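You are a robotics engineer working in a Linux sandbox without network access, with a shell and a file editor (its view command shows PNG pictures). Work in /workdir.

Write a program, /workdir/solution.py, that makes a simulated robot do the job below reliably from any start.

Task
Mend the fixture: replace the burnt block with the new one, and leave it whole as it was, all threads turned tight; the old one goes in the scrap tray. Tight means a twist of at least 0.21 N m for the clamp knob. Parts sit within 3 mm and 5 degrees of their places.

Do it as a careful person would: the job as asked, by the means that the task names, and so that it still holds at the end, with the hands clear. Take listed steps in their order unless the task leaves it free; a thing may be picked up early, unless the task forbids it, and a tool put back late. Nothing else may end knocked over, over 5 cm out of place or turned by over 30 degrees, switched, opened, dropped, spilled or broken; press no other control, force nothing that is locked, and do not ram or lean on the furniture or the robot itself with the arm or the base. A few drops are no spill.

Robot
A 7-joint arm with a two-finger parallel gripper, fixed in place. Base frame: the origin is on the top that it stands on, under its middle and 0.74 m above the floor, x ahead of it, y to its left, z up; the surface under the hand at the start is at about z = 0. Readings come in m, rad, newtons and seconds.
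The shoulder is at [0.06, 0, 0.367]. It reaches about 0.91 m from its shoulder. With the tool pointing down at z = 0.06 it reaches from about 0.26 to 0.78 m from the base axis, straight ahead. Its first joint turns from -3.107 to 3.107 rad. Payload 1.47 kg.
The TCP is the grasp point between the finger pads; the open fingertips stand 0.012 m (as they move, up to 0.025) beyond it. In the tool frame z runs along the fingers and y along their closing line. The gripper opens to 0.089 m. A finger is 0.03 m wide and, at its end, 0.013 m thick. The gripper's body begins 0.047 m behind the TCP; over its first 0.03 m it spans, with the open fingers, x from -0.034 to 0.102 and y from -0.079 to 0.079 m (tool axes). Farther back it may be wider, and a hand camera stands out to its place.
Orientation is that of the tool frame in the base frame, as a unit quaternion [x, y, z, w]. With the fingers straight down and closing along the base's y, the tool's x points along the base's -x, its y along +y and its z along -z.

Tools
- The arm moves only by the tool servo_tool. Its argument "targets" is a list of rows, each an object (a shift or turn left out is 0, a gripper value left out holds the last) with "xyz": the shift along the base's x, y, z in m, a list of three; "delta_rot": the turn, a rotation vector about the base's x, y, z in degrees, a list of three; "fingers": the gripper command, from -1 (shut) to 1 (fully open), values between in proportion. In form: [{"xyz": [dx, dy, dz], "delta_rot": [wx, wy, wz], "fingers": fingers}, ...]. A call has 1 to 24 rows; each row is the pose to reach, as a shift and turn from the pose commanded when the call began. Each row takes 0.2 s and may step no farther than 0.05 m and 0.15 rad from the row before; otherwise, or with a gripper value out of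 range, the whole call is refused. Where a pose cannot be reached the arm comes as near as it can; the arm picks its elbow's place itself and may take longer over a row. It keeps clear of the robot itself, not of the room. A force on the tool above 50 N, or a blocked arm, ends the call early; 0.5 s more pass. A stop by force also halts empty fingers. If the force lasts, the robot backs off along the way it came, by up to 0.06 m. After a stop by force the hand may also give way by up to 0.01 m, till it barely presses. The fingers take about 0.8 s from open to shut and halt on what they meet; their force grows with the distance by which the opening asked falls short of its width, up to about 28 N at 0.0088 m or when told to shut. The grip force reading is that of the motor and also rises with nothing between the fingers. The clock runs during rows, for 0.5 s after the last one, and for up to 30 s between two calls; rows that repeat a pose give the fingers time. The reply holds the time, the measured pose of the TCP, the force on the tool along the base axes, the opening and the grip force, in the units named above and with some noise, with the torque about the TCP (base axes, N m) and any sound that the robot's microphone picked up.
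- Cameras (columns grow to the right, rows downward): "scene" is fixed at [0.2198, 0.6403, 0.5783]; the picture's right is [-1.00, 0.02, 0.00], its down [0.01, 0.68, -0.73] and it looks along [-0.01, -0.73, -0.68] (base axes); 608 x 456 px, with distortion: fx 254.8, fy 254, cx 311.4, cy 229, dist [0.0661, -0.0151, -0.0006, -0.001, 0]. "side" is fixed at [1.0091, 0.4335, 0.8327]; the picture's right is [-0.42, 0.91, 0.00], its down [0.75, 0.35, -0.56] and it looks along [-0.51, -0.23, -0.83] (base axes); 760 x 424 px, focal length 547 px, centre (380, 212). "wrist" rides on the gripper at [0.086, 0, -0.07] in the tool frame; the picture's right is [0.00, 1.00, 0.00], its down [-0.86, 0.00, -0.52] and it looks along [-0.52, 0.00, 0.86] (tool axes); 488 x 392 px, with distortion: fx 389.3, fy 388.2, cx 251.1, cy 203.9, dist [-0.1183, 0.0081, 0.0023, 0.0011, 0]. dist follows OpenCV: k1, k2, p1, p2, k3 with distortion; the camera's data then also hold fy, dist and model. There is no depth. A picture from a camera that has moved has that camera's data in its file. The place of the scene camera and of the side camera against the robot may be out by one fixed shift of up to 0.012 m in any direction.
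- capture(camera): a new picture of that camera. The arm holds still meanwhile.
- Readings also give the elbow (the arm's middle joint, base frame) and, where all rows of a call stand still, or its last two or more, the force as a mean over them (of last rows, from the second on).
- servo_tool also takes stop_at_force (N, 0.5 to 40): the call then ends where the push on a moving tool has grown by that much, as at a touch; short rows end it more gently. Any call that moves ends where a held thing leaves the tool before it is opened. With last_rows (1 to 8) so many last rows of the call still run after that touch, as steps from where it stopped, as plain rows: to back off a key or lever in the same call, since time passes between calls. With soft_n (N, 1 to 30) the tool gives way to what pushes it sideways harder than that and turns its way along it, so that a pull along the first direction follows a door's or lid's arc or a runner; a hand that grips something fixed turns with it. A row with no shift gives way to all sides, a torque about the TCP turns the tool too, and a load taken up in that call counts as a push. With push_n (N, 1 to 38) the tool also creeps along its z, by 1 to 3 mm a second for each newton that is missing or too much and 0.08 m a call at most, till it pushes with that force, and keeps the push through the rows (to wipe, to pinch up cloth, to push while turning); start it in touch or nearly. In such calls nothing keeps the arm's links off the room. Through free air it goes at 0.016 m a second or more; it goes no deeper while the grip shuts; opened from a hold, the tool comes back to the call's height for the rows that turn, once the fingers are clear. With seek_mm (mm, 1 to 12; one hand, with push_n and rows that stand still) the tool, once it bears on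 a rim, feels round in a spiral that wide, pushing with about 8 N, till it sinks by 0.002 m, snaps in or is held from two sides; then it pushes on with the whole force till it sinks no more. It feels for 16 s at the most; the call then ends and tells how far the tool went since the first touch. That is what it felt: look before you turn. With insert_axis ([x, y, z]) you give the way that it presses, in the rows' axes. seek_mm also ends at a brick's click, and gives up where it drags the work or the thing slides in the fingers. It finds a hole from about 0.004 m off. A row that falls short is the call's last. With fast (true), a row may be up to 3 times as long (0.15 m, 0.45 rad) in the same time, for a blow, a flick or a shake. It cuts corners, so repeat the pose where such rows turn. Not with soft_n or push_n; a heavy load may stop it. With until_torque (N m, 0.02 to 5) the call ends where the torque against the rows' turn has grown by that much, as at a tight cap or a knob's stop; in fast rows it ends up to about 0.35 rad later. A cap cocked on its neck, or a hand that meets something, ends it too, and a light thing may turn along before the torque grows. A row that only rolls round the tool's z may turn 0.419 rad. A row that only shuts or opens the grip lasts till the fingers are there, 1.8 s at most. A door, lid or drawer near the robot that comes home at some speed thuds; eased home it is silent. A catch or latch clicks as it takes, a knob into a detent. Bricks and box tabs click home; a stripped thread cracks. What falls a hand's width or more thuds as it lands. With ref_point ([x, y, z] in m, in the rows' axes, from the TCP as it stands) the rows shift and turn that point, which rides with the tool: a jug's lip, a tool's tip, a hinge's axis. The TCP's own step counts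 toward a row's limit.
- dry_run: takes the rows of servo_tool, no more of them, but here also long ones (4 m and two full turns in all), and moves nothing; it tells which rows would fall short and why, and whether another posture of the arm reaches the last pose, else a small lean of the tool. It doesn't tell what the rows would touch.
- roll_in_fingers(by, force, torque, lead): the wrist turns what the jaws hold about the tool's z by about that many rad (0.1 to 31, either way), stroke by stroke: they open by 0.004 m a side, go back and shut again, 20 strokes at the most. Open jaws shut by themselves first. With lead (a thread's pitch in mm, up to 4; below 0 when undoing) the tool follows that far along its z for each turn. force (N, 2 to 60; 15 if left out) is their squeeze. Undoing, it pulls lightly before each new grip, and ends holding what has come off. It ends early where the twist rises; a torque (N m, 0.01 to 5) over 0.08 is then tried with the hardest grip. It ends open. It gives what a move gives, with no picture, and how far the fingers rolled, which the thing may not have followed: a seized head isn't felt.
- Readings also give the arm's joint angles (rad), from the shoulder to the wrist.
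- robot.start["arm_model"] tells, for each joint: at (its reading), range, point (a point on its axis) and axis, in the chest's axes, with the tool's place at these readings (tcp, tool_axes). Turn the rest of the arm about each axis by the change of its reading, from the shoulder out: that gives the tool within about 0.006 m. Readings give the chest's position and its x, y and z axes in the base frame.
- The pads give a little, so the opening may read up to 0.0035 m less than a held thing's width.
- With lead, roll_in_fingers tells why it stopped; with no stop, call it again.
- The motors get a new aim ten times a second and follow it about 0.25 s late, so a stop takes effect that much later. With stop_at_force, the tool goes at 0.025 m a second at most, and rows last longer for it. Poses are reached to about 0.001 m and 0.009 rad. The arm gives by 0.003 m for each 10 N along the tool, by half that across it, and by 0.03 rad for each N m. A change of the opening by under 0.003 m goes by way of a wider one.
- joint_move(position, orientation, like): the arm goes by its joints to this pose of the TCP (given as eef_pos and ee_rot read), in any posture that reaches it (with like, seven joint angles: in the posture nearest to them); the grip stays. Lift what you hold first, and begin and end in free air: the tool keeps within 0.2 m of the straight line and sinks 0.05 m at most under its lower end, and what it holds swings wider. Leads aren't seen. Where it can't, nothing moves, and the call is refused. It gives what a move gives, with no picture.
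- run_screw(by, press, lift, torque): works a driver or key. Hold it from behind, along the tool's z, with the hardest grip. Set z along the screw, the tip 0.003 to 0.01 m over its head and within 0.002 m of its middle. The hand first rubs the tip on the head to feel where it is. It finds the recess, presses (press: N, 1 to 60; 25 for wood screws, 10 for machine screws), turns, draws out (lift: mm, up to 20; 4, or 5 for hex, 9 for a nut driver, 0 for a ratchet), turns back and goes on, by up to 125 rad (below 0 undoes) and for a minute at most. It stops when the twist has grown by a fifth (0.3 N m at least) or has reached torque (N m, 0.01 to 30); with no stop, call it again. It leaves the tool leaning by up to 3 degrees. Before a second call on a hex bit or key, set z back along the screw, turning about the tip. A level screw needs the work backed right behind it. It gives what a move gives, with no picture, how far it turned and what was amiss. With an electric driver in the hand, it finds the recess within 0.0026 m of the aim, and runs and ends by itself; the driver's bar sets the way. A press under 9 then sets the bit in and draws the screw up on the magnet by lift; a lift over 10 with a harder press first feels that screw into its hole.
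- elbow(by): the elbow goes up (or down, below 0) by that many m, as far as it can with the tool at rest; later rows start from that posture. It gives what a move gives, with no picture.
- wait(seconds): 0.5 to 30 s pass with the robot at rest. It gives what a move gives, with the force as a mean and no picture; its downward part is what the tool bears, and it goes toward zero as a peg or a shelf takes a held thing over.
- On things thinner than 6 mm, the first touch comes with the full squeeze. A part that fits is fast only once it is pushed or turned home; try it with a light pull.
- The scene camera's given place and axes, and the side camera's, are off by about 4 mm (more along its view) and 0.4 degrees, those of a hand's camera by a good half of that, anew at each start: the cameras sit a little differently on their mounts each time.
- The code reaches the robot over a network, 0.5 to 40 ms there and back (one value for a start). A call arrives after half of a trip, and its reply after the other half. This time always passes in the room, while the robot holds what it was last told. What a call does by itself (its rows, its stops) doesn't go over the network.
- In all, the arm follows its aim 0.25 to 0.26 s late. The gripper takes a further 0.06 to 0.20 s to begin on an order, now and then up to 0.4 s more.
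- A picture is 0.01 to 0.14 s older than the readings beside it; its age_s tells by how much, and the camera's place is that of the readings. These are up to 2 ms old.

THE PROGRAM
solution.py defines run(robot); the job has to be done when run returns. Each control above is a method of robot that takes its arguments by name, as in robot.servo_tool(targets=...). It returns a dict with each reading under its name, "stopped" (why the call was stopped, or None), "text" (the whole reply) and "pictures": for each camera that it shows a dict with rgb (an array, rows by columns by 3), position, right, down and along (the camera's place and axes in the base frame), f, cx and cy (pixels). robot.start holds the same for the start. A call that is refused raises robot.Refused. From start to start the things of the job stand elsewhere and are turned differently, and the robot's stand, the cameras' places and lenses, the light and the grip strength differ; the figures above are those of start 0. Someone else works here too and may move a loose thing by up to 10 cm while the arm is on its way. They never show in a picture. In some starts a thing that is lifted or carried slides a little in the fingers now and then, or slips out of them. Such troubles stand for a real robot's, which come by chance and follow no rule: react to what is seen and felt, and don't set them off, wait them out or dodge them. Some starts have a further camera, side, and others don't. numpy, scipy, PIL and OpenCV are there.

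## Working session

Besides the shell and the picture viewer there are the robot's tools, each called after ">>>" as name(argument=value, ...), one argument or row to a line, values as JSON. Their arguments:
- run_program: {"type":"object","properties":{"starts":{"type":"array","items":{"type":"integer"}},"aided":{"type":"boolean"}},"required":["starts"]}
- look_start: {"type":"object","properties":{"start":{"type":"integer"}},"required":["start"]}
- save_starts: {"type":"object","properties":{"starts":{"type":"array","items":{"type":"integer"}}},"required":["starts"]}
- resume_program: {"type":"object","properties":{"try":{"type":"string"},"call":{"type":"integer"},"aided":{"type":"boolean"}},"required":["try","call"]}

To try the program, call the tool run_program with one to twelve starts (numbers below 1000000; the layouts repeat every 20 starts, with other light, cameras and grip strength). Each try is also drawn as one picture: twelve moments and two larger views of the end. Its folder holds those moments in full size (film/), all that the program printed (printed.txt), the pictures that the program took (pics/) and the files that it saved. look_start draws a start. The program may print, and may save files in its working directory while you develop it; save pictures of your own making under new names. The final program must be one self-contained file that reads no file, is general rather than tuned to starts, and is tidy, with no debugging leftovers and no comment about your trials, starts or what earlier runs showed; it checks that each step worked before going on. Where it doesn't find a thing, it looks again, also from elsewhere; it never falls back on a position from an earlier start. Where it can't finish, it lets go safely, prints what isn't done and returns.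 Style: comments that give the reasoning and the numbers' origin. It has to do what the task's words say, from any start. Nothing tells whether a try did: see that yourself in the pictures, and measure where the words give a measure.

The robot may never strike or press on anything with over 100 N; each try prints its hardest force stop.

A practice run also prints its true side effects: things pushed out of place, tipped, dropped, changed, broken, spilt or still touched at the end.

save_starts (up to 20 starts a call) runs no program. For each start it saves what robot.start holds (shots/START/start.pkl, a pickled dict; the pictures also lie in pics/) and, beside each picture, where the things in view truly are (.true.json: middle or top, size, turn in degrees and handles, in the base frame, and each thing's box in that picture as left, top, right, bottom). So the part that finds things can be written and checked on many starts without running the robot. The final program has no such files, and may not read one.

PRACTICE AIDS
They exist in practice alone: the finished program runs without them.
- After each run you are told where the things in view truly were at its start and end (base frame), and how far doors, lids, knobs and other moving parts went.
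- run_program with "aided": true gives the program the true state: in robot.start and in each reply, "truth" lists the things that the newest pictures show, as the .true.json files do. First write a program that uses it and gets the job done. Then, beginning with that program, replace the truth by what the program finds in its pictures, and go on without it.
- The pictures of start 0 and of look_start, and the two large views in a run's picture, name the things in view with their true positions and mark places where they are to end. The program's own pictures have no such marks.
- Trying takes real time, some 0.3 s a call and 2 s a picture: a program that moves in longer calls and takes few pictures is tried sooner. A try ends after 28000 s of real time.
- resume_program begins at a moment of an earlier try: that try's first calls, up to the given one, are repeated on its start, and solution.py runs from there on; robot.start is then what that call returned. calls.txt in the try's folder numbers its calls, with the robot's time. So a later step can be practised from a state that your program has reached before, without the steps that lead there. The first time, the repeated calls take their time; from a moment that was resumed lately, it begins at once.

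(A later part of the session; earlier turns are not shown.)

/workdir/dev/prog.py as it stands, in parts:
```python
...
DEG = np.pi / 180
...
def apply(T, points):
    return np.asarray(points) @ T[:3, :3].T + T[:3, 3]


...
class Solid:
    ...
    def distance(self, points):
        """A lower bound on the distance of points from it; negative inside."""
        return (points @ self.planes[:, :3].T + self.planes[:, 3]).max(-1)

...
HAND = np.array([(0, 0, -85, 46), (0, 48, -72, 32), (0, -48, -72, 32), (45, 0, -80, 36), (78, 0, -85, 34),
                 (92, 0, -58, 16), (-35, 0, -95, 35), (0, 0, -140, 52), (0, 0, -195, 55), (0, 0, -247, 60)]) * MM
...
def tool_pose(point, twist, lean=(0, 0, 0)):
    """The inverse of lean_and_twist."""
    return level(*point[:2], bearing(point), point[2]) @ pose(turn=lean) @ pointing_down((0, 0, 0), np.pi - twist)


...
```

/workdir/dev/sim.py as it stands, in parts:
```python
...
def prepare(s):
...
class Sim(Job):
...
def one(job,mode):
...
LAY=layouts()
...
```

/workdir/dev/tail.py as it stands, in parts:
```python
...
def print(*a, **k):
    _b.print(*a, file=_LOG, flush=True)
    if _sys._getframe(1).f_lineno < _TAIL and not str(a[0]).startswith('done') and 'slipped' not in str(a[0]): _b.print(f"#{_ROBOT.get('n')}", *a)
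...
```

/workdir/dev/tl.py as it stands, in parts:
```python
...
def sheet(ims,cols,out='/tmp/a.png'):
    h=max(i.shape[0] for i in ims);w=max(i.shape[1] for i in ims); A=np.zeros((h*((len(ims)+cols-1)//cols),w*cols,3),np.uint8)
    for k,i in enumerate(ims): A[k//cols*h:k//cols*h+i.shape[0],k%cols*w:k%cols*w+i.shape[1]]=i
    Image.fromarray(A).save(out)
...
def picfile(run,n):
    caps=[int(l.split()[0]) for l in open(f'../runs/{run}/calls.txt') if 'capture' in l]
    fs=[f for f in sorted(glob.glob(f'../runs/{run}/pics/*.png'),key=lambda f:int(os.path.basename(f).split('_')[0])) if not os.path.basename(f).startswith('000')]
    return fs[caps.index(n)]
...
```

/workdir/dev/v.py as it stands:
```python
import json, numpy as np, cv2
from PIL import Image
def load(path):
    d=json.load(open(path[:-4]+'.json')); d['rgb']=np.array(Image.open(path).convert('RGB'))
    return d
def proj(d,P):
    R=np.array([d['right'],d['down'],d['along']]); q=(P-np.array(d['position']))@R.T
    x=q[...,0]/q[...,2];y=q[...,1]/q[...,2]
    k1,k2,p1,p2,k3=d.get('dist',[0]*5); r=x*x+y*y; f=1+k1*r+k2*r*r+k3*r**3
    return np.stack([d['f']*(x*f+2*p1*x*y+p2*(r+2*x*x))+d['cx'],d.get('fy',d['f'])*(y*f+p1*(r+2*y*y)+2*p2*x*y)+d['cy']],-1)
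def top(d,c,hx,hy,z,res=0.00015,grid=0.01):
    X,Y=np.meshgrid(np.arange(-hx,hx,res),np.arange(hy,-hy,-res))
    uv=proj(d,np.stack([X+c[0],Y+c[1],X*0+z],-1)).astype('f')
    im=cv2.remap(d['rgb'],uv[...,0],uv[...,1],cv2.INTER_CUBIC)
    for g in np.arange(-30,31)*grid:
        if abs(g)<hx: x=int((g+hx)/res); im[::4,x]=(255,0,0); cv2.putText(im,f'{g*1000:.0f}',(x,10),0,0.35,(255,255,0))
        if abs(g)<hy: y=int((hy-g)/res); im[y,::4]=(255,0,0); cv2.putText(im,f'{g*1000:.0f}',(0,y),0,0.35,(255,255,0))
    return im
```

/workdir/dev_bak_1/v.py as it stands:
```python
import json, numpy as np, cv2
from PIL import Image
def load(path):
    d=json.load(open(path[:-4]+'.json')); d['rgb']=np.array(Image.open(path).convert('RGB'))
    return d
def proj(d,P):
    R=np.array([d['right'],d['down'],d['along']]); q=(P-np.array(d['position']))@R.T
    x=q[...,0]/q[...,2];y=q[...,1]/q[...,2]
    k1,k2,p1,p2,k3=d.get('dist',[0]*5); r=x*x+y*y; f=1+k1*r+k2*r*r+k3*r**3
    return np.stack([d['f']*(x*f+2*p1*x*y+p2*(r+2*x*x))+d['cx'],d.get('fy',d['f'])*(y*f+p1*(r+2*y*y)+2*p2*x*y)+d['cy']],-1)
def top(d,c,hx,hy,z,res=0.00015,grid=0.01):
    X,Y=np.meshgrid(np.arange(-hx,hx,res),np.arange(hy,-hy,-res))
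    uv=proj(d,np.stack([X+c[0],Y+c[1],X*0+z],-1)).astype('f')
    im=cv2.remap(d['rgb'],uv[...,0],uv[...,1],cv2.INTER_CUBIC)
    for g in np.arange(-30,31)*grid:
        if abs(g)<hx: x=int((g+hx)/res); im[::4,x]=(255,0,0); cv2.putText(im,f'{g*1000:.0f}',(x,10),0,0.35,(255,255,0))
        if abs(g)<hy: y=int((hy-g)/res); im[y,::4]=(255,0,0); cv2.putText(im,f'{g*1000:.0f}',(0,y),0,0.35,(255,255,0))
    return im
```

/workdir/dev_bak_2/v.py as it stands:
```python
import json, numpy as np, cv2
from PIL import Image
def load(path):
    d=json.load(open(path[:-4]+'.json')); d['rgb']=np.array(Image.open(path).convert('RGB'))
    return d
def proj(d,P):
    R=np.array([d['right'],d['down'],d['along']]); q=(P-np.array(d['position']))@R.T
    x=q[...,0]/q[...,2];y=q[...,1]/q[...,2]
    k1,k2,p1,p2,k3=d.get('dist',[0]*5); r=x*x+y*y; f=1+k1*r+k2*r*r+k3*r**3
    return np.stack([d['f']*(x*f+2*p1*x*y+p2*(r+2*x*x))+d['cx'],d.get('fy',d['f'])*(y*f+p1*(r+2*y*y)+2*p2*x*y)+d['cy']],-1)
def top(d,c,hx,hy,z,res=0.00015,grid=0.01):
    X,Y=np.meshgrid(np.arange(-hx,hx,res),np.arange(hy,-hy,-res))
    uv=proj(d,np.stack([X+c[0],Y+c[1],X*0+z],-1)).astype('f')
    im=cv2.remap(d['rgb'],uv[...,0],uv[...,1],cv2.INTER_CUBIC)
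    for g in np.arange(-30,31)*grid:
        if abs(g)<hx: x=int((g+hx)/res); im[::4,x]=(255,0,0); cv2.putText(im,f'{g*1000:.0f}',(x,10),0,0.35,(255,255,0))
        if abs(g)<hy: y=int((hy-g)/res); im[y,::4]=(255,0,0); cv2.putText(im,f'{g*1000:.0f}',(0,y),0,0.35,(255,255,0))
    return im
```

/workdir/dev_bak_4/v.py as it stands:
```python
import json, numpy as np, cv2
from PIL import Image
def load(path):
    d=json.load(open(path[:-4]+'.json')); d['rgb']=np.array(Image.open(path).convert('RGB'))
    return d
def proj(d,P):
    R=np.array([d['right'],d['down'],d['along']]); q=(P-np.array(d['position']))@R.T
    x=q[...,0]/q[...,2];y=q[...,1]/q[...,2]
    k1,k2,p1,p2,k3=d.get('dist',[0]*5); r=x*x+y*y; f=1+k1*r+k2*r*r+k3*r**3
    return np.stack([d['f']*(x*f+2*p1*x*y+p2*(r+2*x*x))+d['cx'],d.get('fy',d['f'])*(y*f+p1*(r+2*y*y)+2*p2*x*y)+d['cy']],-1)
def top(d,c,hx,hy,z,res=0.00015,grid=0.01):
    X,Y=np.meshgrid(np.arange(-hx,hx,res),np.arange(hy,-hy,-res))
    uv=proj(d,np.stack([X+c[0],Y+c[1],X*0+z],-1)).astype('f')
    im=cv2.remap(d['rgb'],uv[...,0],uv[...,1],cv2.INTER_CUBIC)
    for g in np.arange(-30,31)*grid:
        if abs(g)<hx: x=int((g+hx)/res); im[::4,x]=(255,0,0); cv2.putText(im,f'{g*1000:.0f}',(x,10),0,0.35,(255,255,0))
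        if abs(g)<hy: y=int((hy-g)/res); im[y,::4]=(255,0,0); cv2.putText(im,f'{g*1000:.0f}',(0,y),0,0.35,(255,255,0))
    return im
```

```bash
cd /workdir; sed -n '/#15[0-9] /,/#250/p' runs/041_start225/log.txt | cut -c1-250 | head -120
```

```text
   #150 t=421.7 servo_tool {} [0.2119, -0.5178, 0.1258] j7 -0.23 force: [-0.4, 0.0, 0.3] | mean force: [-0.09, 0.07, 0.0] | wrist_torque: [0.02, 0.02, 0.0] | width: 0.0003 | grasp_force: 21.9
the new block has slipped out of the fingers; trying again
   #151 t=423.2 servo_tool {} [0.2119, -0.5178, 0.1257] j7 -0.23 force: [0.4, -0.1, -0.5] | mean force: [0.2, -0.14, 0.24] | wrist_torque: [0.0, 0.03, -0.02] | width: 0.0595 | grasp_force: 0.1
   #152 at [0.209, -0.5678, 0.1099] [-1.412, 0.684, 0.11, 1.738, -0.099, 0.721, -0.173] lack 0.002
      like 0.00 edges 0.00 colour 0.00
 #153 recognise1 new block 0.98 [181.4, -613.5, 20.0] yaw 154.2 tilt 180.0 ERR [0.4, 0.5, -0.0] dyaw 0.2 truetilt 180
   #154 at [0.1881, -0.6077, 0.1097] [-1.234, 0.794, -0.162, 1.543, 0.155, 0.82, 0.969] lack 0.003
   #155 t=431.5 elbow {'by': 0.006484735916164161} [0.1882, -0.6077, 0.1098] j7 0.97 force: [-1.4, -0.4, 0.5] | wrist_torque: [-0.02, -0.04, 0.02] | width: 0.0595 | grasp_force: 0.1
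      like 0.73 edges 0.73 colour 0.96
 #156 recognise1 new block 1.00 [182.5, -612.8, 16.4] yaw 154.1 tilt 180.0 ERR [1.5, 1.3, -3.6] dyaw 0.1 truetilt 180
 #156 recognise2 new block 0.99 [181.4, -613.7, 20.0] yaw 154.3 tilt 180.0 ERR [0.4, 0.3, -0.0] dyaw 0.3 truetilt 180
   #157 t=438.3 servo_tool {} [0.1882, -0.6077, 0.1098] j7 0.97 force: [-0.4, 0.0, -0.4] | mean force: [0.0, -0.27, -0.07] | wrist_torque: [0.0, -0.01, -0.05] | width: 0.0635 | grasp_force: 0.0
   #158 at [0.1811, -0.615, 0.0534] [-1.325, 0.918, -0.066, 1.496, 0.08, 0.73, 0.595] lack -0.001
      like 0.95 edges 0.95 colour 0.96
 #159 close_on new block [181.1, -613.6, 20.0] yaw 154.4 tilt 180.0 ERR [0.1, 0.4, -0.0] dyaw 0.4 truetilt 180 lean [ 0.  0. -0.] twist 0.64 w 0.044
   #167 settled [ 0.  -0.4  0.9] [0.2 0.4 0. ]
   #168 t=449.5 servo_tool {} [0.1806, -0.6137, 0.0298] j7 0.60 force: [-0.7, 0.9, 0.9] | mean force: [0.04, -0.17, 0.09] | wrist_torque: [0.02, -0.01, 0.04] | width: 0.0438 | grasp_force: 28.0
   #170 at [0.3007, -0.4096, 0.0475] [-1.136, 0.574, 0.086, 2.196, -0.119, 0.377, 0.278] lack 0.001
      like 1.00 edges 1.00 colour 1.00
 #171 grip new block True [-0.7  0.   9.9] pitch 176.9 ERR [-0.3, 0.6, -0.3] dyaw -0.9 truetilt 180
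   #173 t=459.0 servo_tool {'stop_at_force': 4} [0.299, -0.4113, 0.03] j7 0.27 force: [0.5, -0.6, 0.7] | wrist_torque: [-0.01, -0.05, -0.02] | width: 0.0438 | grasp_force: 27.8 | stopped in row 5: the force on the tool changed by as much as was asked
 #173 let_go new block [298.6, -410.1, 20.2] yaw -160.9 tilt 179.8
   #174 t=460.1 servo_tool {} [0.3008, -0.4109, 0.0301] j7 0.28 force: [0.2, -0.6, 0.5] | mean force: [0.04, 0.26, 0.26] | wrist_torque: [0.0, 0.02, -0.01] | width: 0.0641 | grasp_force: 0.1
   #176 at [0.2954, -0.3999, 0.1096] [-1.145, 0.379, 0.101, 2.267, -0.08, 0.499, 0.332] lack -0.001
      like 0.97 edges 0.97 colour 0.97
 #177 recognise1 new block 0.97 [300.3, -409.6, 20.0] yaw -160.5 tilt 180.0 ERR [0.3, -0.6, -0.0] dyaw 0.5 truetilt 180
   #178 at [0.3094, -0.4061, 0.1109] [-0.881, 0.405, -0.134, 2.22, 0.11, 0.522, 1.508] lack -0.0
      like 0.82 edges 0.82 colour 0.95
 #179 recognise1 new block 0.82 [301.1, -409.0, 20.0] yaw -160.5 tilt 180.0 ERR [1.1, -0.0, -0.0] dyaw 0.5 truetilt 180
 #179 recognise2 new block 0.97 [300.6, -409.4, 20.0] yaw -160.6 tilt 180.0 ERR [0.6, -0.4, -0.0] dyaw 0.4 truetilt 180
   #180 t=475.6 servo_tool {} [0.3093, -0.4061, 0.1109] j7 1.51 force: [0.9, 0.8, 0.2] | mean force: [0.08, 0.29, 0.14] | wrist_torque: [-0.01, -0.02, 0.01] | width: 0.0641 | grasp_force: 0.1
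   #181 at [0.3096, -0.4352, 0.0503] [-1.18, 1.025, 0.131, 1.312, -0.021, 1.412, 0.168] lack 0.001
      like 0.71 edges 0.71 colour 0.94
 #182 close_on new block [300.5, -409.5, 20.0] yaw -160.8 tilt 180.0 ERR [0.5, -0.5, -0.0] dyaw 0.2 truetilt 180 lean [ 7. 34. -0.] twist 0.19 w 0.044
   #186 settled [-0.1  0.  -0.6] [ 0.2  0.2 -0.2]
   #187 t=486.3 servo_tool {} [0.3051, -0.4226, 0.0298] j7 0.17 force: [-0.2, 0.0, -0.7] | mean force: [0.09, 0.06, 0.05] | wrist_torque: [0.0, -0.01, -0.02] | width: 0.044 | grasp_force: 27.5
   #189 t=517.6 servo_tool {} [0.3592, -0.2465, 0.0653] j7 0.26 force: [0.3, -0.8, 0.0] | wrist_torque: [0.01, -0.02, -0.02] | width: 0.044 | grasp_force: 27.9 | out of reach, approached as far as the arm can: row 20 (row 20: the arm would meet the r
the hand did not get to [ 0.36  -0.247  0.044]: it fell short; trying again
   #190 t=543.7 servo_tool {} [0.3599, -0.2456, 0.0637] j7 0.26 force: [0.9, 0.6, -0.7] | wrist_torque: [0.0, 0.02, 0.0] | width: 0.044 | grasp_force: 27.6 | out of reach, approached as far as the arm can: row 1 (row 1: the arm would meet the robot's
the hand did not get to [ 0.36  -0.232  0.044]: it fell short; trying again
   #191 t=571.8 servo_tool {} [0.3599, -0.2457, 0.0638] j7 0.26 force: [0.3, 0.0, 0.7] | wrist_torque: [0.0, 0.0, -0.01] | width: 0.044 | grasp_force: 27.8 | out of reach, approached as far as the arm can: row 1 (row 1: the arm would meet the robot's
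the hand did not get to [ 0.36  -0.217  0.044]: it fell short; trying again
   #192 t=598.6 servo_tool {} [0.3599, -0.2456, 0.0638] j7 0.26 force: [-0.4, 1.2, -0.6] | wrist_torque: [0.01, 0.01, 0.05] | width: 0.044 | grasp_force: 26.9 | out of reach, approached as far as the arm can: row 1 (row 1: the arm would meet the robo
the hand did not get to [ 0.36  -0.202  0.044]: it fell short; trying again
   #193 t=627.5 servo_tool {} [0.3599, -0.2457, 0.0638] j7 0.26 force: [0.4, 0.6, 0.1] | wrist_torque: [0.0, 0.02, 0.0] | width: 0.044 | grasp_force: 27.2 | out of reach, approached as far as the arm can: row 1 (row 1: the arm would meet the robot's 
the hand did not get to [ 0.36  -0.187  0.044]: it fell short; trying again
   #194 t=655.4 servo_tool {} [0.3595, -0.2441, 0.0639] j7 0.26 force: [1.1, 0.1, -0.2] | wrist_torque: [0.0, 0.04, -0.01] | width: 0.044 | grasp_force: 27.2 | out of reach, approached as far as the arm can: row 1 (row 1: the arm would meet the robot
the hand did not get to [ 0.36  -0.172  0.044]: it fell short; trying again
   #195 at [0.2985, -0.4512, 0.0455] [-0.569, 1.026, -0.192, 2.316, 0.651, -0.988, 0.298] lack 0.016
   #196 t=685.6 elbow {'by': 0.019159214842546898} [0.2987, -0.4509, 0.0456] j7 0.30 force: [-0.9, -0.3, 0.3] | wrist_torque: [0.0, 0.01, 0.03] | width: 0.044 | grasp_force: 27.4
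   #197 t=686.4 elbow {'by': 0.019291652281082147} [0.2987, -0.4509, 0.0455] j7 0.30 force: [0.0, -0.2, -0.9] | wrist_torque: [0.03, 0.0, 0.0] | width: 0.044 | grasp_force: 27.7
   #198 t=687.2 elbow {'by': 0.019192904858343792} [0.2988, -0.4509, 0.0455] j7 0.30 force: [0.1, 0.2, 0.1] | wrist_torque: [0.0, 0.01, -0.01] | width: 0.044 | grasp_force: 27.8
      like 0.91 edges 0.91 colour 0.85
 #199 grip new block True [-5.4  0.3 15.4] pitch 144.2 ERR [-0.3, 0.7, 0.3] dyaw -0.2 truetilt 90
   #201 t=689.8 servo_tool {'stop_at_force': 4} [0.3, -0.4519, 0.0287] j7 0.32 force: [0.0, 0.1, 0.6] | wrist_torque: [-0.06, -0.01, 0.02] | width: 0.044 | grasp_force: 27.5 | stopped in row 6: the force on the tool changed by as much as was asked; t
 #201 let_go new block [300.3, -461.3, 15.3] yaw -176.2 tilt 89.7
   #202 t=690.9 servo_tool {} [0.2995, -0.4505, 0.0287] j7 0.32 force: [-0.4, 0.3, 0.5] | mean force: [-0.07, -0.25, 0.53] | wrist_torque: [-0.03, -0.01, 0.01] | width: 0.0637 | grasp_force: 0.0
   #204 at [0.2987, -0.46, 0.1141] [-0.965, 0.499, -0.129, 2.046, 0.106, 0.606, 0.251] lack 0.002
      like 0.99 edges 0.99 colour 0.97
 #205 recognise1 new block 0.99 [300.0, -460.0, 15.0] yaw -176.6 tilt 90.0 ERR [-0.4, 0.1, -0.0] dyaw -0.6 truetilt 90
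   #206 at [0.3104, -0.4663, 0.1178] [-0.716, 0.553, -0.379, 1.99, 0.332, 0.661, 1.361] lack 0.005
   #207 t=703.1 elbow {'by': 0.007577549122800173} [0.3103, -0.466, 0.1175] j7 1.42 force: [0.2, -1.3, -0.3] | wrist_torque: [0.0, 0.0, 0.0] | width: 0.0637 | grasp_force: 0.2
      like 0.84 edges 0.84 colour 0.92
 #208 recognise1 new block 0.84 [300.3, -460.3, 15.0] yaw -176.4 tilt 90.0 ERR [-0.1, -0.3, -0.0] dyaw -0.4 truetilt 90
 #208 recognise2 new block 0.86 [300.1, -460.2, 15.0] yaw -176.2 tilt 90.0 ERR [-0.3, -0.2, 0.0] dyaw -0.2 truetilt 90
   #209 t=710.0 servo_tool {} [0.3103, -0.4659, 0.1174] j7 1.42 force: [-0.4, -1.4, 1.1] | mean force: [-0.13, 0.1, 0.3] | wrist_torque: [0.03, 0.0, 0.0] | width: 0.0637 | grasp_force: 0.0
   #210 at [0.3004, -0.4675, 0.0606] [-1.045, 0.641, -0.049, 2.0, 0.063, 0.501, 0.368] lack -0.001
      like 0.86 edges 0.86 colour 0.92
 #211 close_on new block [299.9, -460.2, 15.0] yaw -176.1 tilt 90.0 ERR [-0.4, -0.2, 0.0] dyaw -0.1 truetilt 90 lean [-0.  0.  0.] twist 0.41 w 0.044
   #219 settled [ 0.1 -0.5  0.6] [-0.4 -0.1  0. ]
   #220 t=723.5 servo_tool {} [0.3002, -0.4678, 0.0304] j7 0.36 force: [0.2, 0.5, -0.6] | mean force: [0.09, 0.23, 0.04] | wrist_torque: [-0.01, 0.02, 0.02] | width: 0.044 | grasp_force: 27.4
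   #222 at [0.3026, -0.4062, 0.0452] [-0.969, 0.572, -0.056, 2.211, 0.08, 0.353, 0.414] lack 0.0
      like 0.81 edges 0.81 colour 0.98
 #223 grip new block True [-8.9 -0.  17.1] pitch 88.6 ERR [-0.2, 1.6, -1.7] dyaw -0.1 truetilt 90
   #225 t=730.6 servo_tool {'stop_at_force': 4} [0.2984, -0.4098, 0.0305] j7 0.38 force: [0.0, -0.1, 0.1] | wrist_torque: [-0.01, 0.04, 0.01] | width: 0.044 | grasp_force: 27.7 | stopped in row 5: the force on the tool changed by as much as was asked
 #225 let_go new block [297.8, -400.5, 13.6] yaw -176.1 tilt 90.0
   #226 t=731.7 servo_tool {} [0.2984, -0.4099, 0.0304] j7 0.39 force: [0.4, 0.0, -0.4] | mean force: [-0.11, 0.08, -0.09] | wrist_torque: [-0.01, -0.01, 0.01] | width: 0.064 | grasp_force: 0.2
   #228 at [0.2972, -0.3995, 0.112] [-0.963, 0.37, -0.07, 2.269, 0.058, 0.499, 0.368] lack 0.001
      like 0.96 edges 0.96 colour 0.97
 #229 recognise1 new block 0.96 [298.1, -401.1, 15.0] yaw -176.4 tilt 90.0 ERR [-0.3, -0.1, -0.0] dyaw -0.4 truetilt 90
   #230 at [0.291, -0.4183, 0.1153] [-1.365, 0.41, 0.29, 2.213, -0.227, 0.543, -1.435] lack 0.001
      like 0.95 edges 0.95 colour 0.95
 #231 recognise1 new block 0.95 [297.9, -401.5, 15.0] yaw -175.6 tilt 90.0 ERR [-0.3, -0.4, -0.0] dyaw 0.4 truetilt 90
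 #231 recognise2 new block 0.96 [298.0, -401.4, 15.0] yaw -175.7 tilt 90.0 ERR [-0.3, -0.3, 0.0] dyaw 0.3 truetilt 90
   #232 t=745.2 servo_tool {} [0.291, -0.4182, 0.1153] j7 -1.44 force: [0.0, -0.5, -0.2] | mean force: [0.33, -0.1, -0.15] | wrist_torque: [0.03, 0.01, -0.01] | width: 0.064 | grasp_force: 0.0
   #234 at [0.2994, -0.4414, 0.0506] [-1.152, 0.993, -0.014, 1.365, 0.208, 1.374, 0.227] lack -0.001
      like 0.42 edges 0.57 colour 0.45
the new block is no longer as it was; trying again
   #236 at [0.2971, -0.4027, 0.1154] [-0.969, 0.368, -0.068, 2.258, 0.056, 0.515, 0.201] lack -0.001
      like 0.99 edges 0.99 colour 0.97
 #237 recognise1 new block 0.99 [298.1, -401.3, 15.0] yaw -176.5 tilt 90.0 ERR [-0.3, -0.2, -0.0] dyaw -0.5 truetilt 90
   #238 at [0.3072, -0.4058, 0.1146] [-0.719, 0.41, -0.297, 2.215, 0.236, 0.548, 1.417] lack 0.002
      like 0.83 edges 0.83 colour 0.91
 #239 recognise1 new block 0.84 [298.2, -401.2, 15.0] yaw -176.5 tilt 90.0 ERR [-0.2, -0.2, -0.0] dyaw -0.5 truetilt 90
 #239 recognise2 new block 0.87 [298.1, -401.2, 15.0] yaw -176.5 tilt 90.0 ERR [-0.3, -0.2, -0.0] dyaw -0.5 truetilt 90
   #240 t=766.2 servo_tool {} [0.3072, -0.4058, 0.1146] j7 1.42 force: [0.1, -0.6, -0.7] | mean force: [-0.17, 0.04, -0.29] | wrist_torque: [-0.01, -0.02, 0.01] | width: 0.064 | grasp_force: 0.1
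   #241 at [0.2996, -0.4417, 0.0499] [-1.141, 0.99, -0.031, 1.374, 0.227, 1.363, 0.223] lack -0.003
      like 0.32 edges 0.44 colour 0.43
the new block is no longer as it was; trying again
   #243 at [0.297, -0.4007, 0.1165] [-0.979, 0.363, -0.056, 2.26, 0.038, 0.524, 0.206] lack 0.001
      like 0.99 edges 0.99 colour 0.97
 #244 recognise1 new block 0.99 [298.1, -401.0, 15.0] yaw -176.5 tilt 90.0 ERR [-0.3, -0.0, -0.0] dyaw -0.5 truetilt 90
   #245 at [0.307, -0.4069, 0.1143] [-0.724, 0.408, -0.291, 2.218, 0.216, 0.538, 1.438] lack 0.003
      like 0.81 edges 0.81 colour 0.92
 #246 recognise1 new block 0.81 [298.1, -401.1, 15.0] yaw -176.4 tilt 90.0 ERR [-0.3, -0.0, -0.0] dyaw -0.4 truetilt 90
 #246 recognise2 new block 0.90 [298.1, -401.0, 15.0] yaw -176.4 tilt 90.0 ERR [-0.3, -0.0, -0.0] dyaw -0.4 truetilt 90
   #247 t=786.3 servo_tool {} [0.3069, -0.4069, 0.1144] j7 1.44 force: [-0.5, 0.1, -0.6] | mean force: [-0.28, 0.15, 0.02] | wrist_torque: [-0.01, -0.01, -0.02] | width: 0.064 | grasp_force: 0.1
   #248 at [0.2999, -0.4409, 0.0508] [-1.148, 0.993, -0.023, 1.367, 0.22, 1.374, 0.237] lack -0.001
      like 0.41 edges 0.58 colour 0.43
the new block is no longer as it was; trying again
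   #250 at [0.2969, -0.4021, 0.1147] [-0.99, 0.368, -0.047, 2.258, 0.035, 0.513, 0.215] lack 0.001
```

```bash
cd /workdir; grep -n -B8 -A8 -E "above 50|force on the tool (rose|was)|blocked|stopped in row [0-9]+: (a|the) force (of|above)" runs/041_start231/log.txt | cut -c1-330 | head -70; grep -c stopped runs/041_start231/log.txt; grep -o "stopped in row.*" runs/041_start231/log.txt | cut -c1-90 | sed 's/row [0-9]*//' | sort | uniq -c; cut -c1-250 /tmp/sim3.txt | grep -v "\[\]$"; wc -l /tmp/sim3.txt
```

```text
13
      2 stopped in : it sank and bears again, or is held from two sides; the commanded pose i
      1 stopped in : the force on the tool changed by as much as was asked; the commanded po
      6 stopped in : the force on the tool changed by as much as was asked; the commanded pos
      1 stopped in : the force on the tool passed its limit at 58 N (the readings are from a
      1 stopped in : the force on the tool passed its limit at 59 N (the readings are from a
9 1 17s [('knob', 'drop[262, 355]t90d3 !the fingers have no room at the kn !the fingers have no room at the kn !the fingers have no room at the kn !the fingers have no room at the kn !the fingers have no room at the kn !the fingers have no room at th
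Timeout (0:04:00)!
Thread 0x00007f9ab40a0780 (most recent call first):
  File "/workdir/dev/prog.py", line 752 in lean_and_twist
  File "/workdir/dev/prog.py", line 940 in effort
  File "/workdir/dev/prog.py", line 1431 in effort
  File "/workdir/dev/prog.py", line 1435 in set_down
  File "/workdir/dev/prog.py", line 1494 in park
  File "/workdir/dev/prog.py", line 1533 in fit
  File "/workdir/dev/prog.py", line 1686 in <lambda>
  File "/workdir/dev/prog.py", line 1594 in step
  File "/workdir/dev/prog.py", line 1575 in persist
  File "/workdir/dev/prog.py", line 1597 in bring
  File "/workdir/dev/prog.py", line 1686 in put_knob_on
  File "/workdir/dev/sim.py", line 92 in one
  File "/workdir/dev/t19.py", line 8 in go
  File "/workdir/dev/t19.py", line 15 in <module>
Timeout (0:04:00)!
Thread 0x00007f9ab40a0780 (most recent call first):
  File "/workdir/dev/prog.py", line 730 in wrist_bend
  File "/workdir/dev/prog.py", line 949 in effort
  File "/workdir/dev/prog.py", line 1431 in effort
  File "/workdir/dev/prog.py", line 1435 in set_down
  File "/workdir/dev/prog.py", line 1494 in park
  File "/workdir/dev/prog.py", line 1533 in fit
  File "/workdir/dev/prog.py", line 1690 in <lambda>
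  File "/workdir/dev/prog.py", line 1594 in step
  File "/workdir/dev/prog.py", line 1575 in persist
  File "/workdir/dev/prog.py", line 1597 in bring
  File "/workdir/dev/prog.py", line 1690 in put_in_seat
  File "/workdir/dev/prog.py", line 1693 in put_in_pocket
  File "/workdir/dev/sim.py", line 89 in <lambda>
  File "/workdir/dev/sim.py", line 92 in one
  File "/workdir/dev/t19.py", line 8 in go
  File "__init__", line ??? in __init__
  <invalid frame>
Timeout (0:04:00)!
Thread 0x00007f9ab40a0780 (most recent call first):
  File "/workdir/dev/prog.py", line 33 in pose
  File "/workdir/dev/prog.py", line 754 in lean_and_twist
  File "/workdir/dev/prog.py", line 940 in effort
  File "/workdir/dev/prog.py", line 1431 in effort
  File "/workdir/dev/prog.py", line 1435 in set_down
  File "/workdir/dev/prog.py", line 1494 in park
  File "/workdir/dev/prog.py", line 1533 in fit
  File "/workdir/dev/prog.py", line 1686 in <lambda>
  File "/workdir/dev/prog.py", line 1594 in step
  File "/workdir/dev/prog.py", line 1575 in persist
  File "/workdir/dev/prog.py", line 1597 in bring
  File "/workdir/dev/prog.py", line 1686 in put_knob_on
  File "/workdir/dev/sim.py", line 92 in one
  File "/workdir/dev/t19.py", line 8 in go
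  File "/workdir/dev/t19.py", line 15 in <module>
18 1 90s [('scrap', 'drop[433, 184]t0d2 !the fingers have no room at the bu !the fingers have no room at the bu !the fingers have no room at the bu !the fingers have no room at the bu !the fingers have no room at the bu !the fingers have no room at t
18 3 149s [('knob', 'drop[443, 355]t70d43 pick32/15 down[241, 340]t0 noview !the hand did not get to [0.241 0.3 noview !the hand did not get to [0.241 0.3 noview')]
19 1 93s [('new', 'drop[350, 250]t180d10 pick44/35 down[395, 202]t90 pick44/35 down[210, 459]t0 noview pick30/0 !the hand did not get to [0.482 0.1')]
19 3 98s [('new', 'drop[301, 187]t180d27 pick30/35 down[396, 204]t90 pick30/35 down[209, 445]t0 noview pick30/0 !the hand did not get to [0.482 0.1')]
[(('knob off', 0), 80), (('plate off', 1), 80), (('scrap', 1), 79), (('plate', 1), 45), (('new', 3), 35), (('knob', 3), 33), (('plate', 2), 32), (('knob', 1), 27), (('new', 1), 18), (('new', 2), 17), (('knob', 2), 13), (('new', 4), 7), (('knob', 4), 
163 /tmp/sim3.txt
```

```bash
cd /workdir; grep -n -B7 -A6 "passed its limit" runs/041_start231/log.txt | cut -c1-420; grep "#189" runs/041_start225/log.txt | cut -c1-600; sed -n '/#24[0-9] /,/#259/p' runs/041_start226/log.txt | cut -c1-200 | head -30; cat dev/t7.py
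```

```text
229-   #225 at [0.5397, 0.0103, 0.1611] [0.281, 0.22, -0.244, 2.395, 0.122, 0.326, -1.623] lack 0.003
230-      like 0.10 edges 0.14 colour 0.43
231- #226 recognise1 knob 0.90 [521.7, -78.2, 26.6] yaw 13.8 tilt 8.7 ERR [97.9, -261.1, 27.4] dyaw 26.8 truetilt 70
232-   #227 at [0.5291, -0.0244, 0.2909] [0.257, 0.04, -0.311, 2.103, 0.016, 1.0, -1.518] lack 0.001
233-      like 0.00 edges 0.20 colour 0.00
234- #228 recognise1 knob 0.71 [481.7, -258.4, 57.1] yaw 18.7 tilt 5.6 ERR [57.7, -438.4, 58.1] dyaw 31.7 truetilt 70
235- #228 recognise2 knob 0.16 [575.4, 10.2, -0.0] yaw 30.6 tilt 0.0 ERR [150.4, -170.8, 1.0] dyaw 43.6 truetilt 70
236:   #229 t=609.5 servo_tool {} [0.5109, -0.1844, 0.3133] j7 -0.21 force: [1.1, 2.3, -0.3] | wrist_torque: [-0.17, 0.07, 0.0] | width: 0.0589 | grasp_force: 0.9 | stopped in row 21: the force on the tool passed its limit at 59 N (the readings are from after the stop); the commanded pose is now the measured one
237-   #230 at [0.4433, -0.0232, 0.2663] [0.264, -0.209, -0.323, 2.435, -0.065, 0.92, -0.867] lack -0.002
238-      like 0.00 edges 0.15 colour 0.00
239- #231 recognise1 knob 0.50 [526.0, -315.7, 16.0] yaw 3.7 tilt 90.0 ERR [100.0, -481.7, 2.0] dyaw 16.7 truetilt 70
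240:   #232 t=625.5 servo_tool {} [0.5087, -0.1904, 0.3073] j7 -0.06 force: [-0.1, 2.3, 0.7] | wrist_torque: [-0.19, 0.01, -0.07] | width: 0.0511 | grasp_force: 1.3 | stopped in row 14: the force on the tool passed its limit at 58 N (the readings are from after the stop); the commanded pose is now the measured one
241-   #235 at [0.4937, 0.1164, 0.3691] [0.431, -0.096, -0.164, 2.025, -0.014, 1.21, -2.353] lack -0.001
242-   #237 at [0.4951, 0.1167, 0.3702] [0.354, -0.091, -0.091, 2.018, -0.005, 1.211, -0.78] lack 0.001
243-   #239 at [0.4951, 0.1165, 0.3699] [0.281, -0.087, -0.021, 2.014, 0.002, 1.216, 0.787] lack 0.0
244-   #241 at [0.495, 0.116, 0.3704] [0.208, -0.093, 0.049, 2.021, 0.007, 1.21, 2.344] lack -0.002
245-   #245 at [0.4111, 0.1866, 0.1147] [0.421, 0.208, 0.065, 2.519, -0.044, 0.417, 1.632] lack -0.004
246-      like 0.27 edges 0.27 colour 0.75
   #189 t=517.6 servo_tool {} [0.3592, -0.2465, 0.0653] j7 0.26 force: [0.3, -0.8, 0.0] | wrist_torque: [0.01, -0.02, -0.02] | width: 0.044 | grasp_force: 27.9 | out of reach, approached as far as the arm can: row 20 (row 20: the arm would meet the robot's body; short by 0.02 m and 0.0 rad)
   #243 t=616.8 servo_tool {} [0.4719, 0.1999, 0.1124] j7 0.46 force: [-1.1, 0.4, -0.5] | mean force: [-0.13, 0.19, 0.05] | wrist_torque: [0.0, 0.01, 0.01] | width: 0.0002 | grasp_force: 20.5
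the guide plate has slipped out of the fingers; trying again
   #244 t=618.1 servo_tool {} [0.4719, 0.1999, 0.1124] j7 0.46 force: [-0.1, -0.2, 0.4] | mean force: [0.13, -0.03, -0.09] | wrist_torque: [0.01, 0.02, 0.01] | width: 0.0597 | grasp_force: 0.0
   #245 at [0.5175, 0.2394, 0.1342] [0.461, 0.445, 0.023, 2.056, -0.019, 0.642, 0.469] lack 0.001
      like 0.04 edges 0.19 colour 0.14
 #246 recognise1 guide plate 0.68 [521.3, 302.6, 11.4] yaw -1.3 tilt 2.4 ERR [8.4, 2.3, -5.6] dyaw -0.3 truetilt 136
   #247 at [0.5224, 0.2985, 0.1466] [0.782, 0.518, -0.229, 1.906, 0.178, 0.731, 1.958] lack 0.003
   #248 t=630.3 elbow {'by': 0.006363340568542705} [0.5228, 0.2983, 0.1465] j7 2.03 force: [-0.6, -0.4, -0.3] | wrist_torque: [0.0, 0.0, -0.04] | width: 0.0597 | grasp_force: 0.0
      like 0.43 edges 0.43 colour 0.84
 #249 recognise1 guide plate 0.86 [513.4, 296.4, 26.3] yaw -1.1 tilt 138.6 ERR [0.4, 0.3, -1.2] dyaw -0.1 truetilt 136
 #249 recognise2 guide plate 0.88 [513.1, 295.6, 26.6] yaw -1.3 tilt 135.4 ERR [0.2, -0.2, -0.7] dyaw -0.3 truetilt 136
the fingers have no room at the guide plate; trying again
   #250 at [0.5126, 0.2969, 0.152] [0.67, 0.475, -0.094, 1.943, 0.058, 0.728, 1.986] lack -0.001
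      like 0.81 edges 0.81 colour 0.87
 #251 recognise1 guide plate 0.80 [512.8, 296.8, 25.9] yaw -1.2 tilt 139.7 ERR [-0.1, 0.7, -1.7] dyaw -0.2 truetilt 136
   #252 at [0.5169, 0.3006, 0.1525] [0.408, 0.497, 0.185, 1.915, -0.12, 0.745, 0.597] lack 0.003
      like 0.58 edges 0.58 colour 0.84
 #253 recognise1 guide plate 0.35 [510.0, 301.2, -0.0] yaw 1.0 tilt 0.0 ERR [-3.0, 1.2, -17.0] dyaw 2.0 truetilt 136
   #254 at [0.5916, 0.2918, 0.3266] [0.375, 0.482, 0.171, 1.401, -0.086, 1.269, 0.567] lack -0.0
   #256 at [0.5086, 0.3007, 0.1343] [0.429, 0.513, 0.171, 1.951, -0.136, 0.689, 0.668] lack 0.001
      like 0.53 edges 0.53 colour 0.83
 #257 recognise1 guide plate 0.55 [506.3, 299.3, 0.0] yaw -1.3 tilt 0.0 ERR [-6.7, -0.7, -17.0] dyaw -0.3 truetilt 136
   #258 at [0.5088, 0.2975, 0.1379] [0.67, 0.494, -0.091, 1.963, 0.07, 0.684, 2.033] lack -0.002
      like 0.44 edges 0.44 colour 0.77
 #259 recognise1 guide plate 0.44 [523.2, 301.8, -0.0] yaw -1.3 tilt 0.0 ERR [10.2, 1.8, -17.0] dyaw -0.3 truetilt 136
from tl import *
import sys
run=sys.argv[1]
sheet([np.array(Image.open(picfile(run,int(n))).convert('RGB')) for n in sys.argv[2:]],3)
```

```bash
cd /workdir/dev; sed -n '/#21[3-9] /,/#226/p' ../runs/041_start231/log.txt | cut -c1-200 | head -24; python3 - <<'EOF'
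from tl import *
def nxt(run,n):
    caps=[int(l.split()[0]) for l in open(f'../runs/{run}/calls.txt') if 'capture' in l]
    return np.array(Image.open(picfile(run,min(c for c in caps if c>=n))).convert('RGB'))
sheet([nxt('041_start225',235),nxt('041_start226',249),nxt('041_start226',251),nxt('041_start231',220),nxt('041_start231',226),nxt('041_start231',231)],3)
EOF
```

```text
   #213 t=533.8 servo_tool {} [0.4206, 0.2508, 0.122] j7 0.56 force: [0.0, -0.6, 0.4] | mean force: [-0.32, 0.2, -0.04] | wrist_torque: [0.01, -0.01, -0.02] | width: 0.0 | grasp_force: 22.8
the knob has slipped out of the fingers; trying again
   #214 t=535.1 servo_tool {} [0.4206, 0.2508, 0.1219] j7 0.56 force: [-0.5, -0.4, 0.5] | mean force: [-0.22, 0.15, -0.04] | wrist_torque: [-0.01, -0.01, 0.0] | width: 0.0605 | grasp_force: 0.1
   #215 at [0.41, 0.1909, 0.1151] [0.668, 0.213, -0.159, 2.51, 0.089, 0.424, 0.501] lack 0.003
   #216 t=537.6 elbow {'by': 0.006293603178962323} [0.4101, 0.1911, 0.115] j7 0.50 force: [-0.5, 0.0, -0.7] | wrist_torque: [-0.01, -0.01, 0.02] | width: 0.0605 | grasp_force: 0.1
      like 0.39 edges 0.39 colour 0.71
 #217 recognise1 knob 0.40 [422.2, 189.6, -0.0] yaw -31.9 tilt 0.0 ERR [-2.8, 8.6, 1.0] dyaw -18.9 truetilt 70
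   #218 at [0.4219, 0.18, 0.1149] [0.419, 0.222, 0.038, 2.494, -0.014, 0.424, -1.058] lack 0.001
      like 0.55 edges 0.55 colour 0.78
 #219 recognise1 knob 0.60 [493.6, 219.5, 94.7] yaw 11.7 tilt 66.0 ERR [70.9, 25.0, 86.8] dyaw 24.7 truetilt 70
 #219 recognise2 knob 0.25 [424.5, 217.9, 44.0] yaw 1.5 tilt 90.0 ERR [-0.1, 21.9, 30.0] dyaw 14.5 truetilt 70
   #220 at [0.4863, 0.2074, 0.2003] [0.468, 0.195, -0.016, 2.194, 0.007, 0.756, 0.525] lack -0.0
      like 0.10 edges 0.26 colour 0.23
 #221 recognise1 knob 0.66 [581.3, 183.4, 194.2] yaw 25.2 tilt 8.0 ERR [158.3, 2.7, 195.1] dyaw 38.2 truetilt 70
 #221 recognise2 knob 0.02 [469.0, 221.5, 30.0] yaw 20.3 tilt 180.0 ERR [44.0, 40.5, 1.0] dyaw 33.3 truetilt 70
   #222 at [0.4992, 0.1861, 0.3011] [0.433, 0.049, -0.031, 2.061, 0.0, 1.028, 0.445] lack 0.0
   #225 at [0.5397, 0.0103, 0.1611] [0.281, 0.22, -0.244, 2.395, 0.122, 0.326, -1.623] lack 0.003
      like 0.10 edges 0.14 colour 0.43
 #226 recognise1 knob 0.90 [521.7, -78.2, 26.6] yaw 13.8 tilt 8.7 ERR [97.9, -261.1, 27.4] dyaw 26.8 truetilt 70
```

View /tmp/a.png

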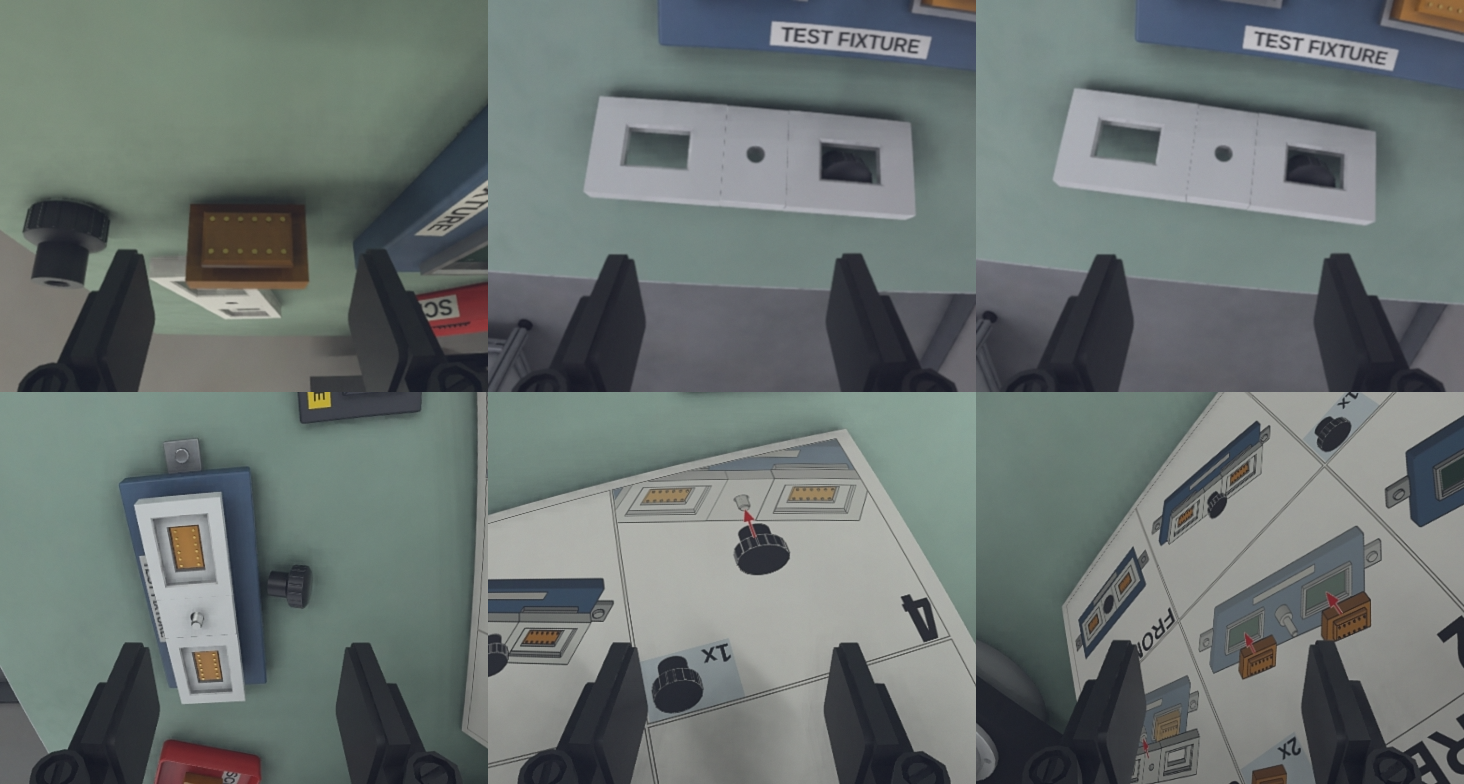

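```bash
cd /workdir/dev; cat > t22.py <<'EOF'
from sim import *
def overhang(job,T): return (job.outline.distance(apply(T, HAND[:, :3])) + HAND[:, 3]).max()
job=Sim(11,prepare(11))
for p,tw in (((.5109,-.1844,.3133),-.21),((.5087,-.1904,.3073),-.06)):
    for l in (0,12,25,40): print(p,l,round(overhang(job,tool_pose(np.array(p),tw,(0,-l*DEG,0)))*1000))
def go(s):
    job=Sim(s,prepare(s)); job.rng=np.random.default_rng(0); job.disturb=lambda *a:None; o=[]
    f=job.arm.follow
    def follow(path,**k): o.append((round(max(overhang(job,T) for T in path)*1000),sum(overhang(job,T)>0 for T in path))); return f(path,**k)
    job.arm.follow=follow
    one(job,'move'); return s,[x for x in o if x[0]>0]
from multiprocessing import Pool
with Pool(2) as p:
    for r in p.map(go,sorted(LAY)): builtins.print(r[0],[(a,int(b)) for a,b in r[1]])
EOF
OMP_NUM_THREADS=1 python3 t22.py; ls ../runs/041_start231/film
```

```text
(0.5109, -0.1844, 0.3133) 0 64
(0.5109, -0.1844, 0.3133) 12 58
(0.5109, -0.1844, 0.3133) 25 52
(0.5109, -0.1844, 0.3133) 40 45
(0.5087, -0.1904, 0.3073) 0 68
(0.5087, -0.1904, 0.3073) 12 62
(0.5087, -0.1904, 0.3073) 25 56
(0.5087, -0.1904, 0.3073) 40 49
0 [(5, 4), (5, 1), (5, 5), (5, 5), (5, 4), (5, 1), (13, 12), (5, 12), (5, 1), (5, 4), (5, 2)]
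1 [(1, 5)]
2 [(10, 4), (10, 1), (10, 5), (10, 5), (10, 8), (10, 3), (10, 5), (10, 1), (10, 4), (10, 2)]
3 []
4 []
5 []
6 [(4, 4), (4, 1), (4, 5), (4, 8), (6, 4), (6, 1), (9, 3), (7, 4), (4, 1), (4, 4), (4, 2)]
7 []
8 []
9 [(8, 4), (8, 1), (8, 5), (8, 8), (9, 4), (9, 1), (24, 17), (12, 4), (12, 1), (12, 4), (12, 5), (9, 3), (9, 4), (8, 1), (8, 4), (8, 2)]
10 [(16, 4), (16, 1), (16, 5), (16, 5), (16, 13), (17, 14), (17, 1), (17, 3), (17, 2)]
11 []
12 []
13 [(1, 1), (1, 3), (13, 11)]
14 []
15 [(25, 14), (58, 17), (58, 1), (58, 4), (58, 5)]
16 []
17 [(1, 5)]
18 []
19 []
00_0s.png
01_25s.png
02_49s.png
03_134s.png
04_241s.png
05_285s.png
06_365s.png
07_441s.png
08_521s.png
09_643s.png
10_753s.png
11_980s.png
```

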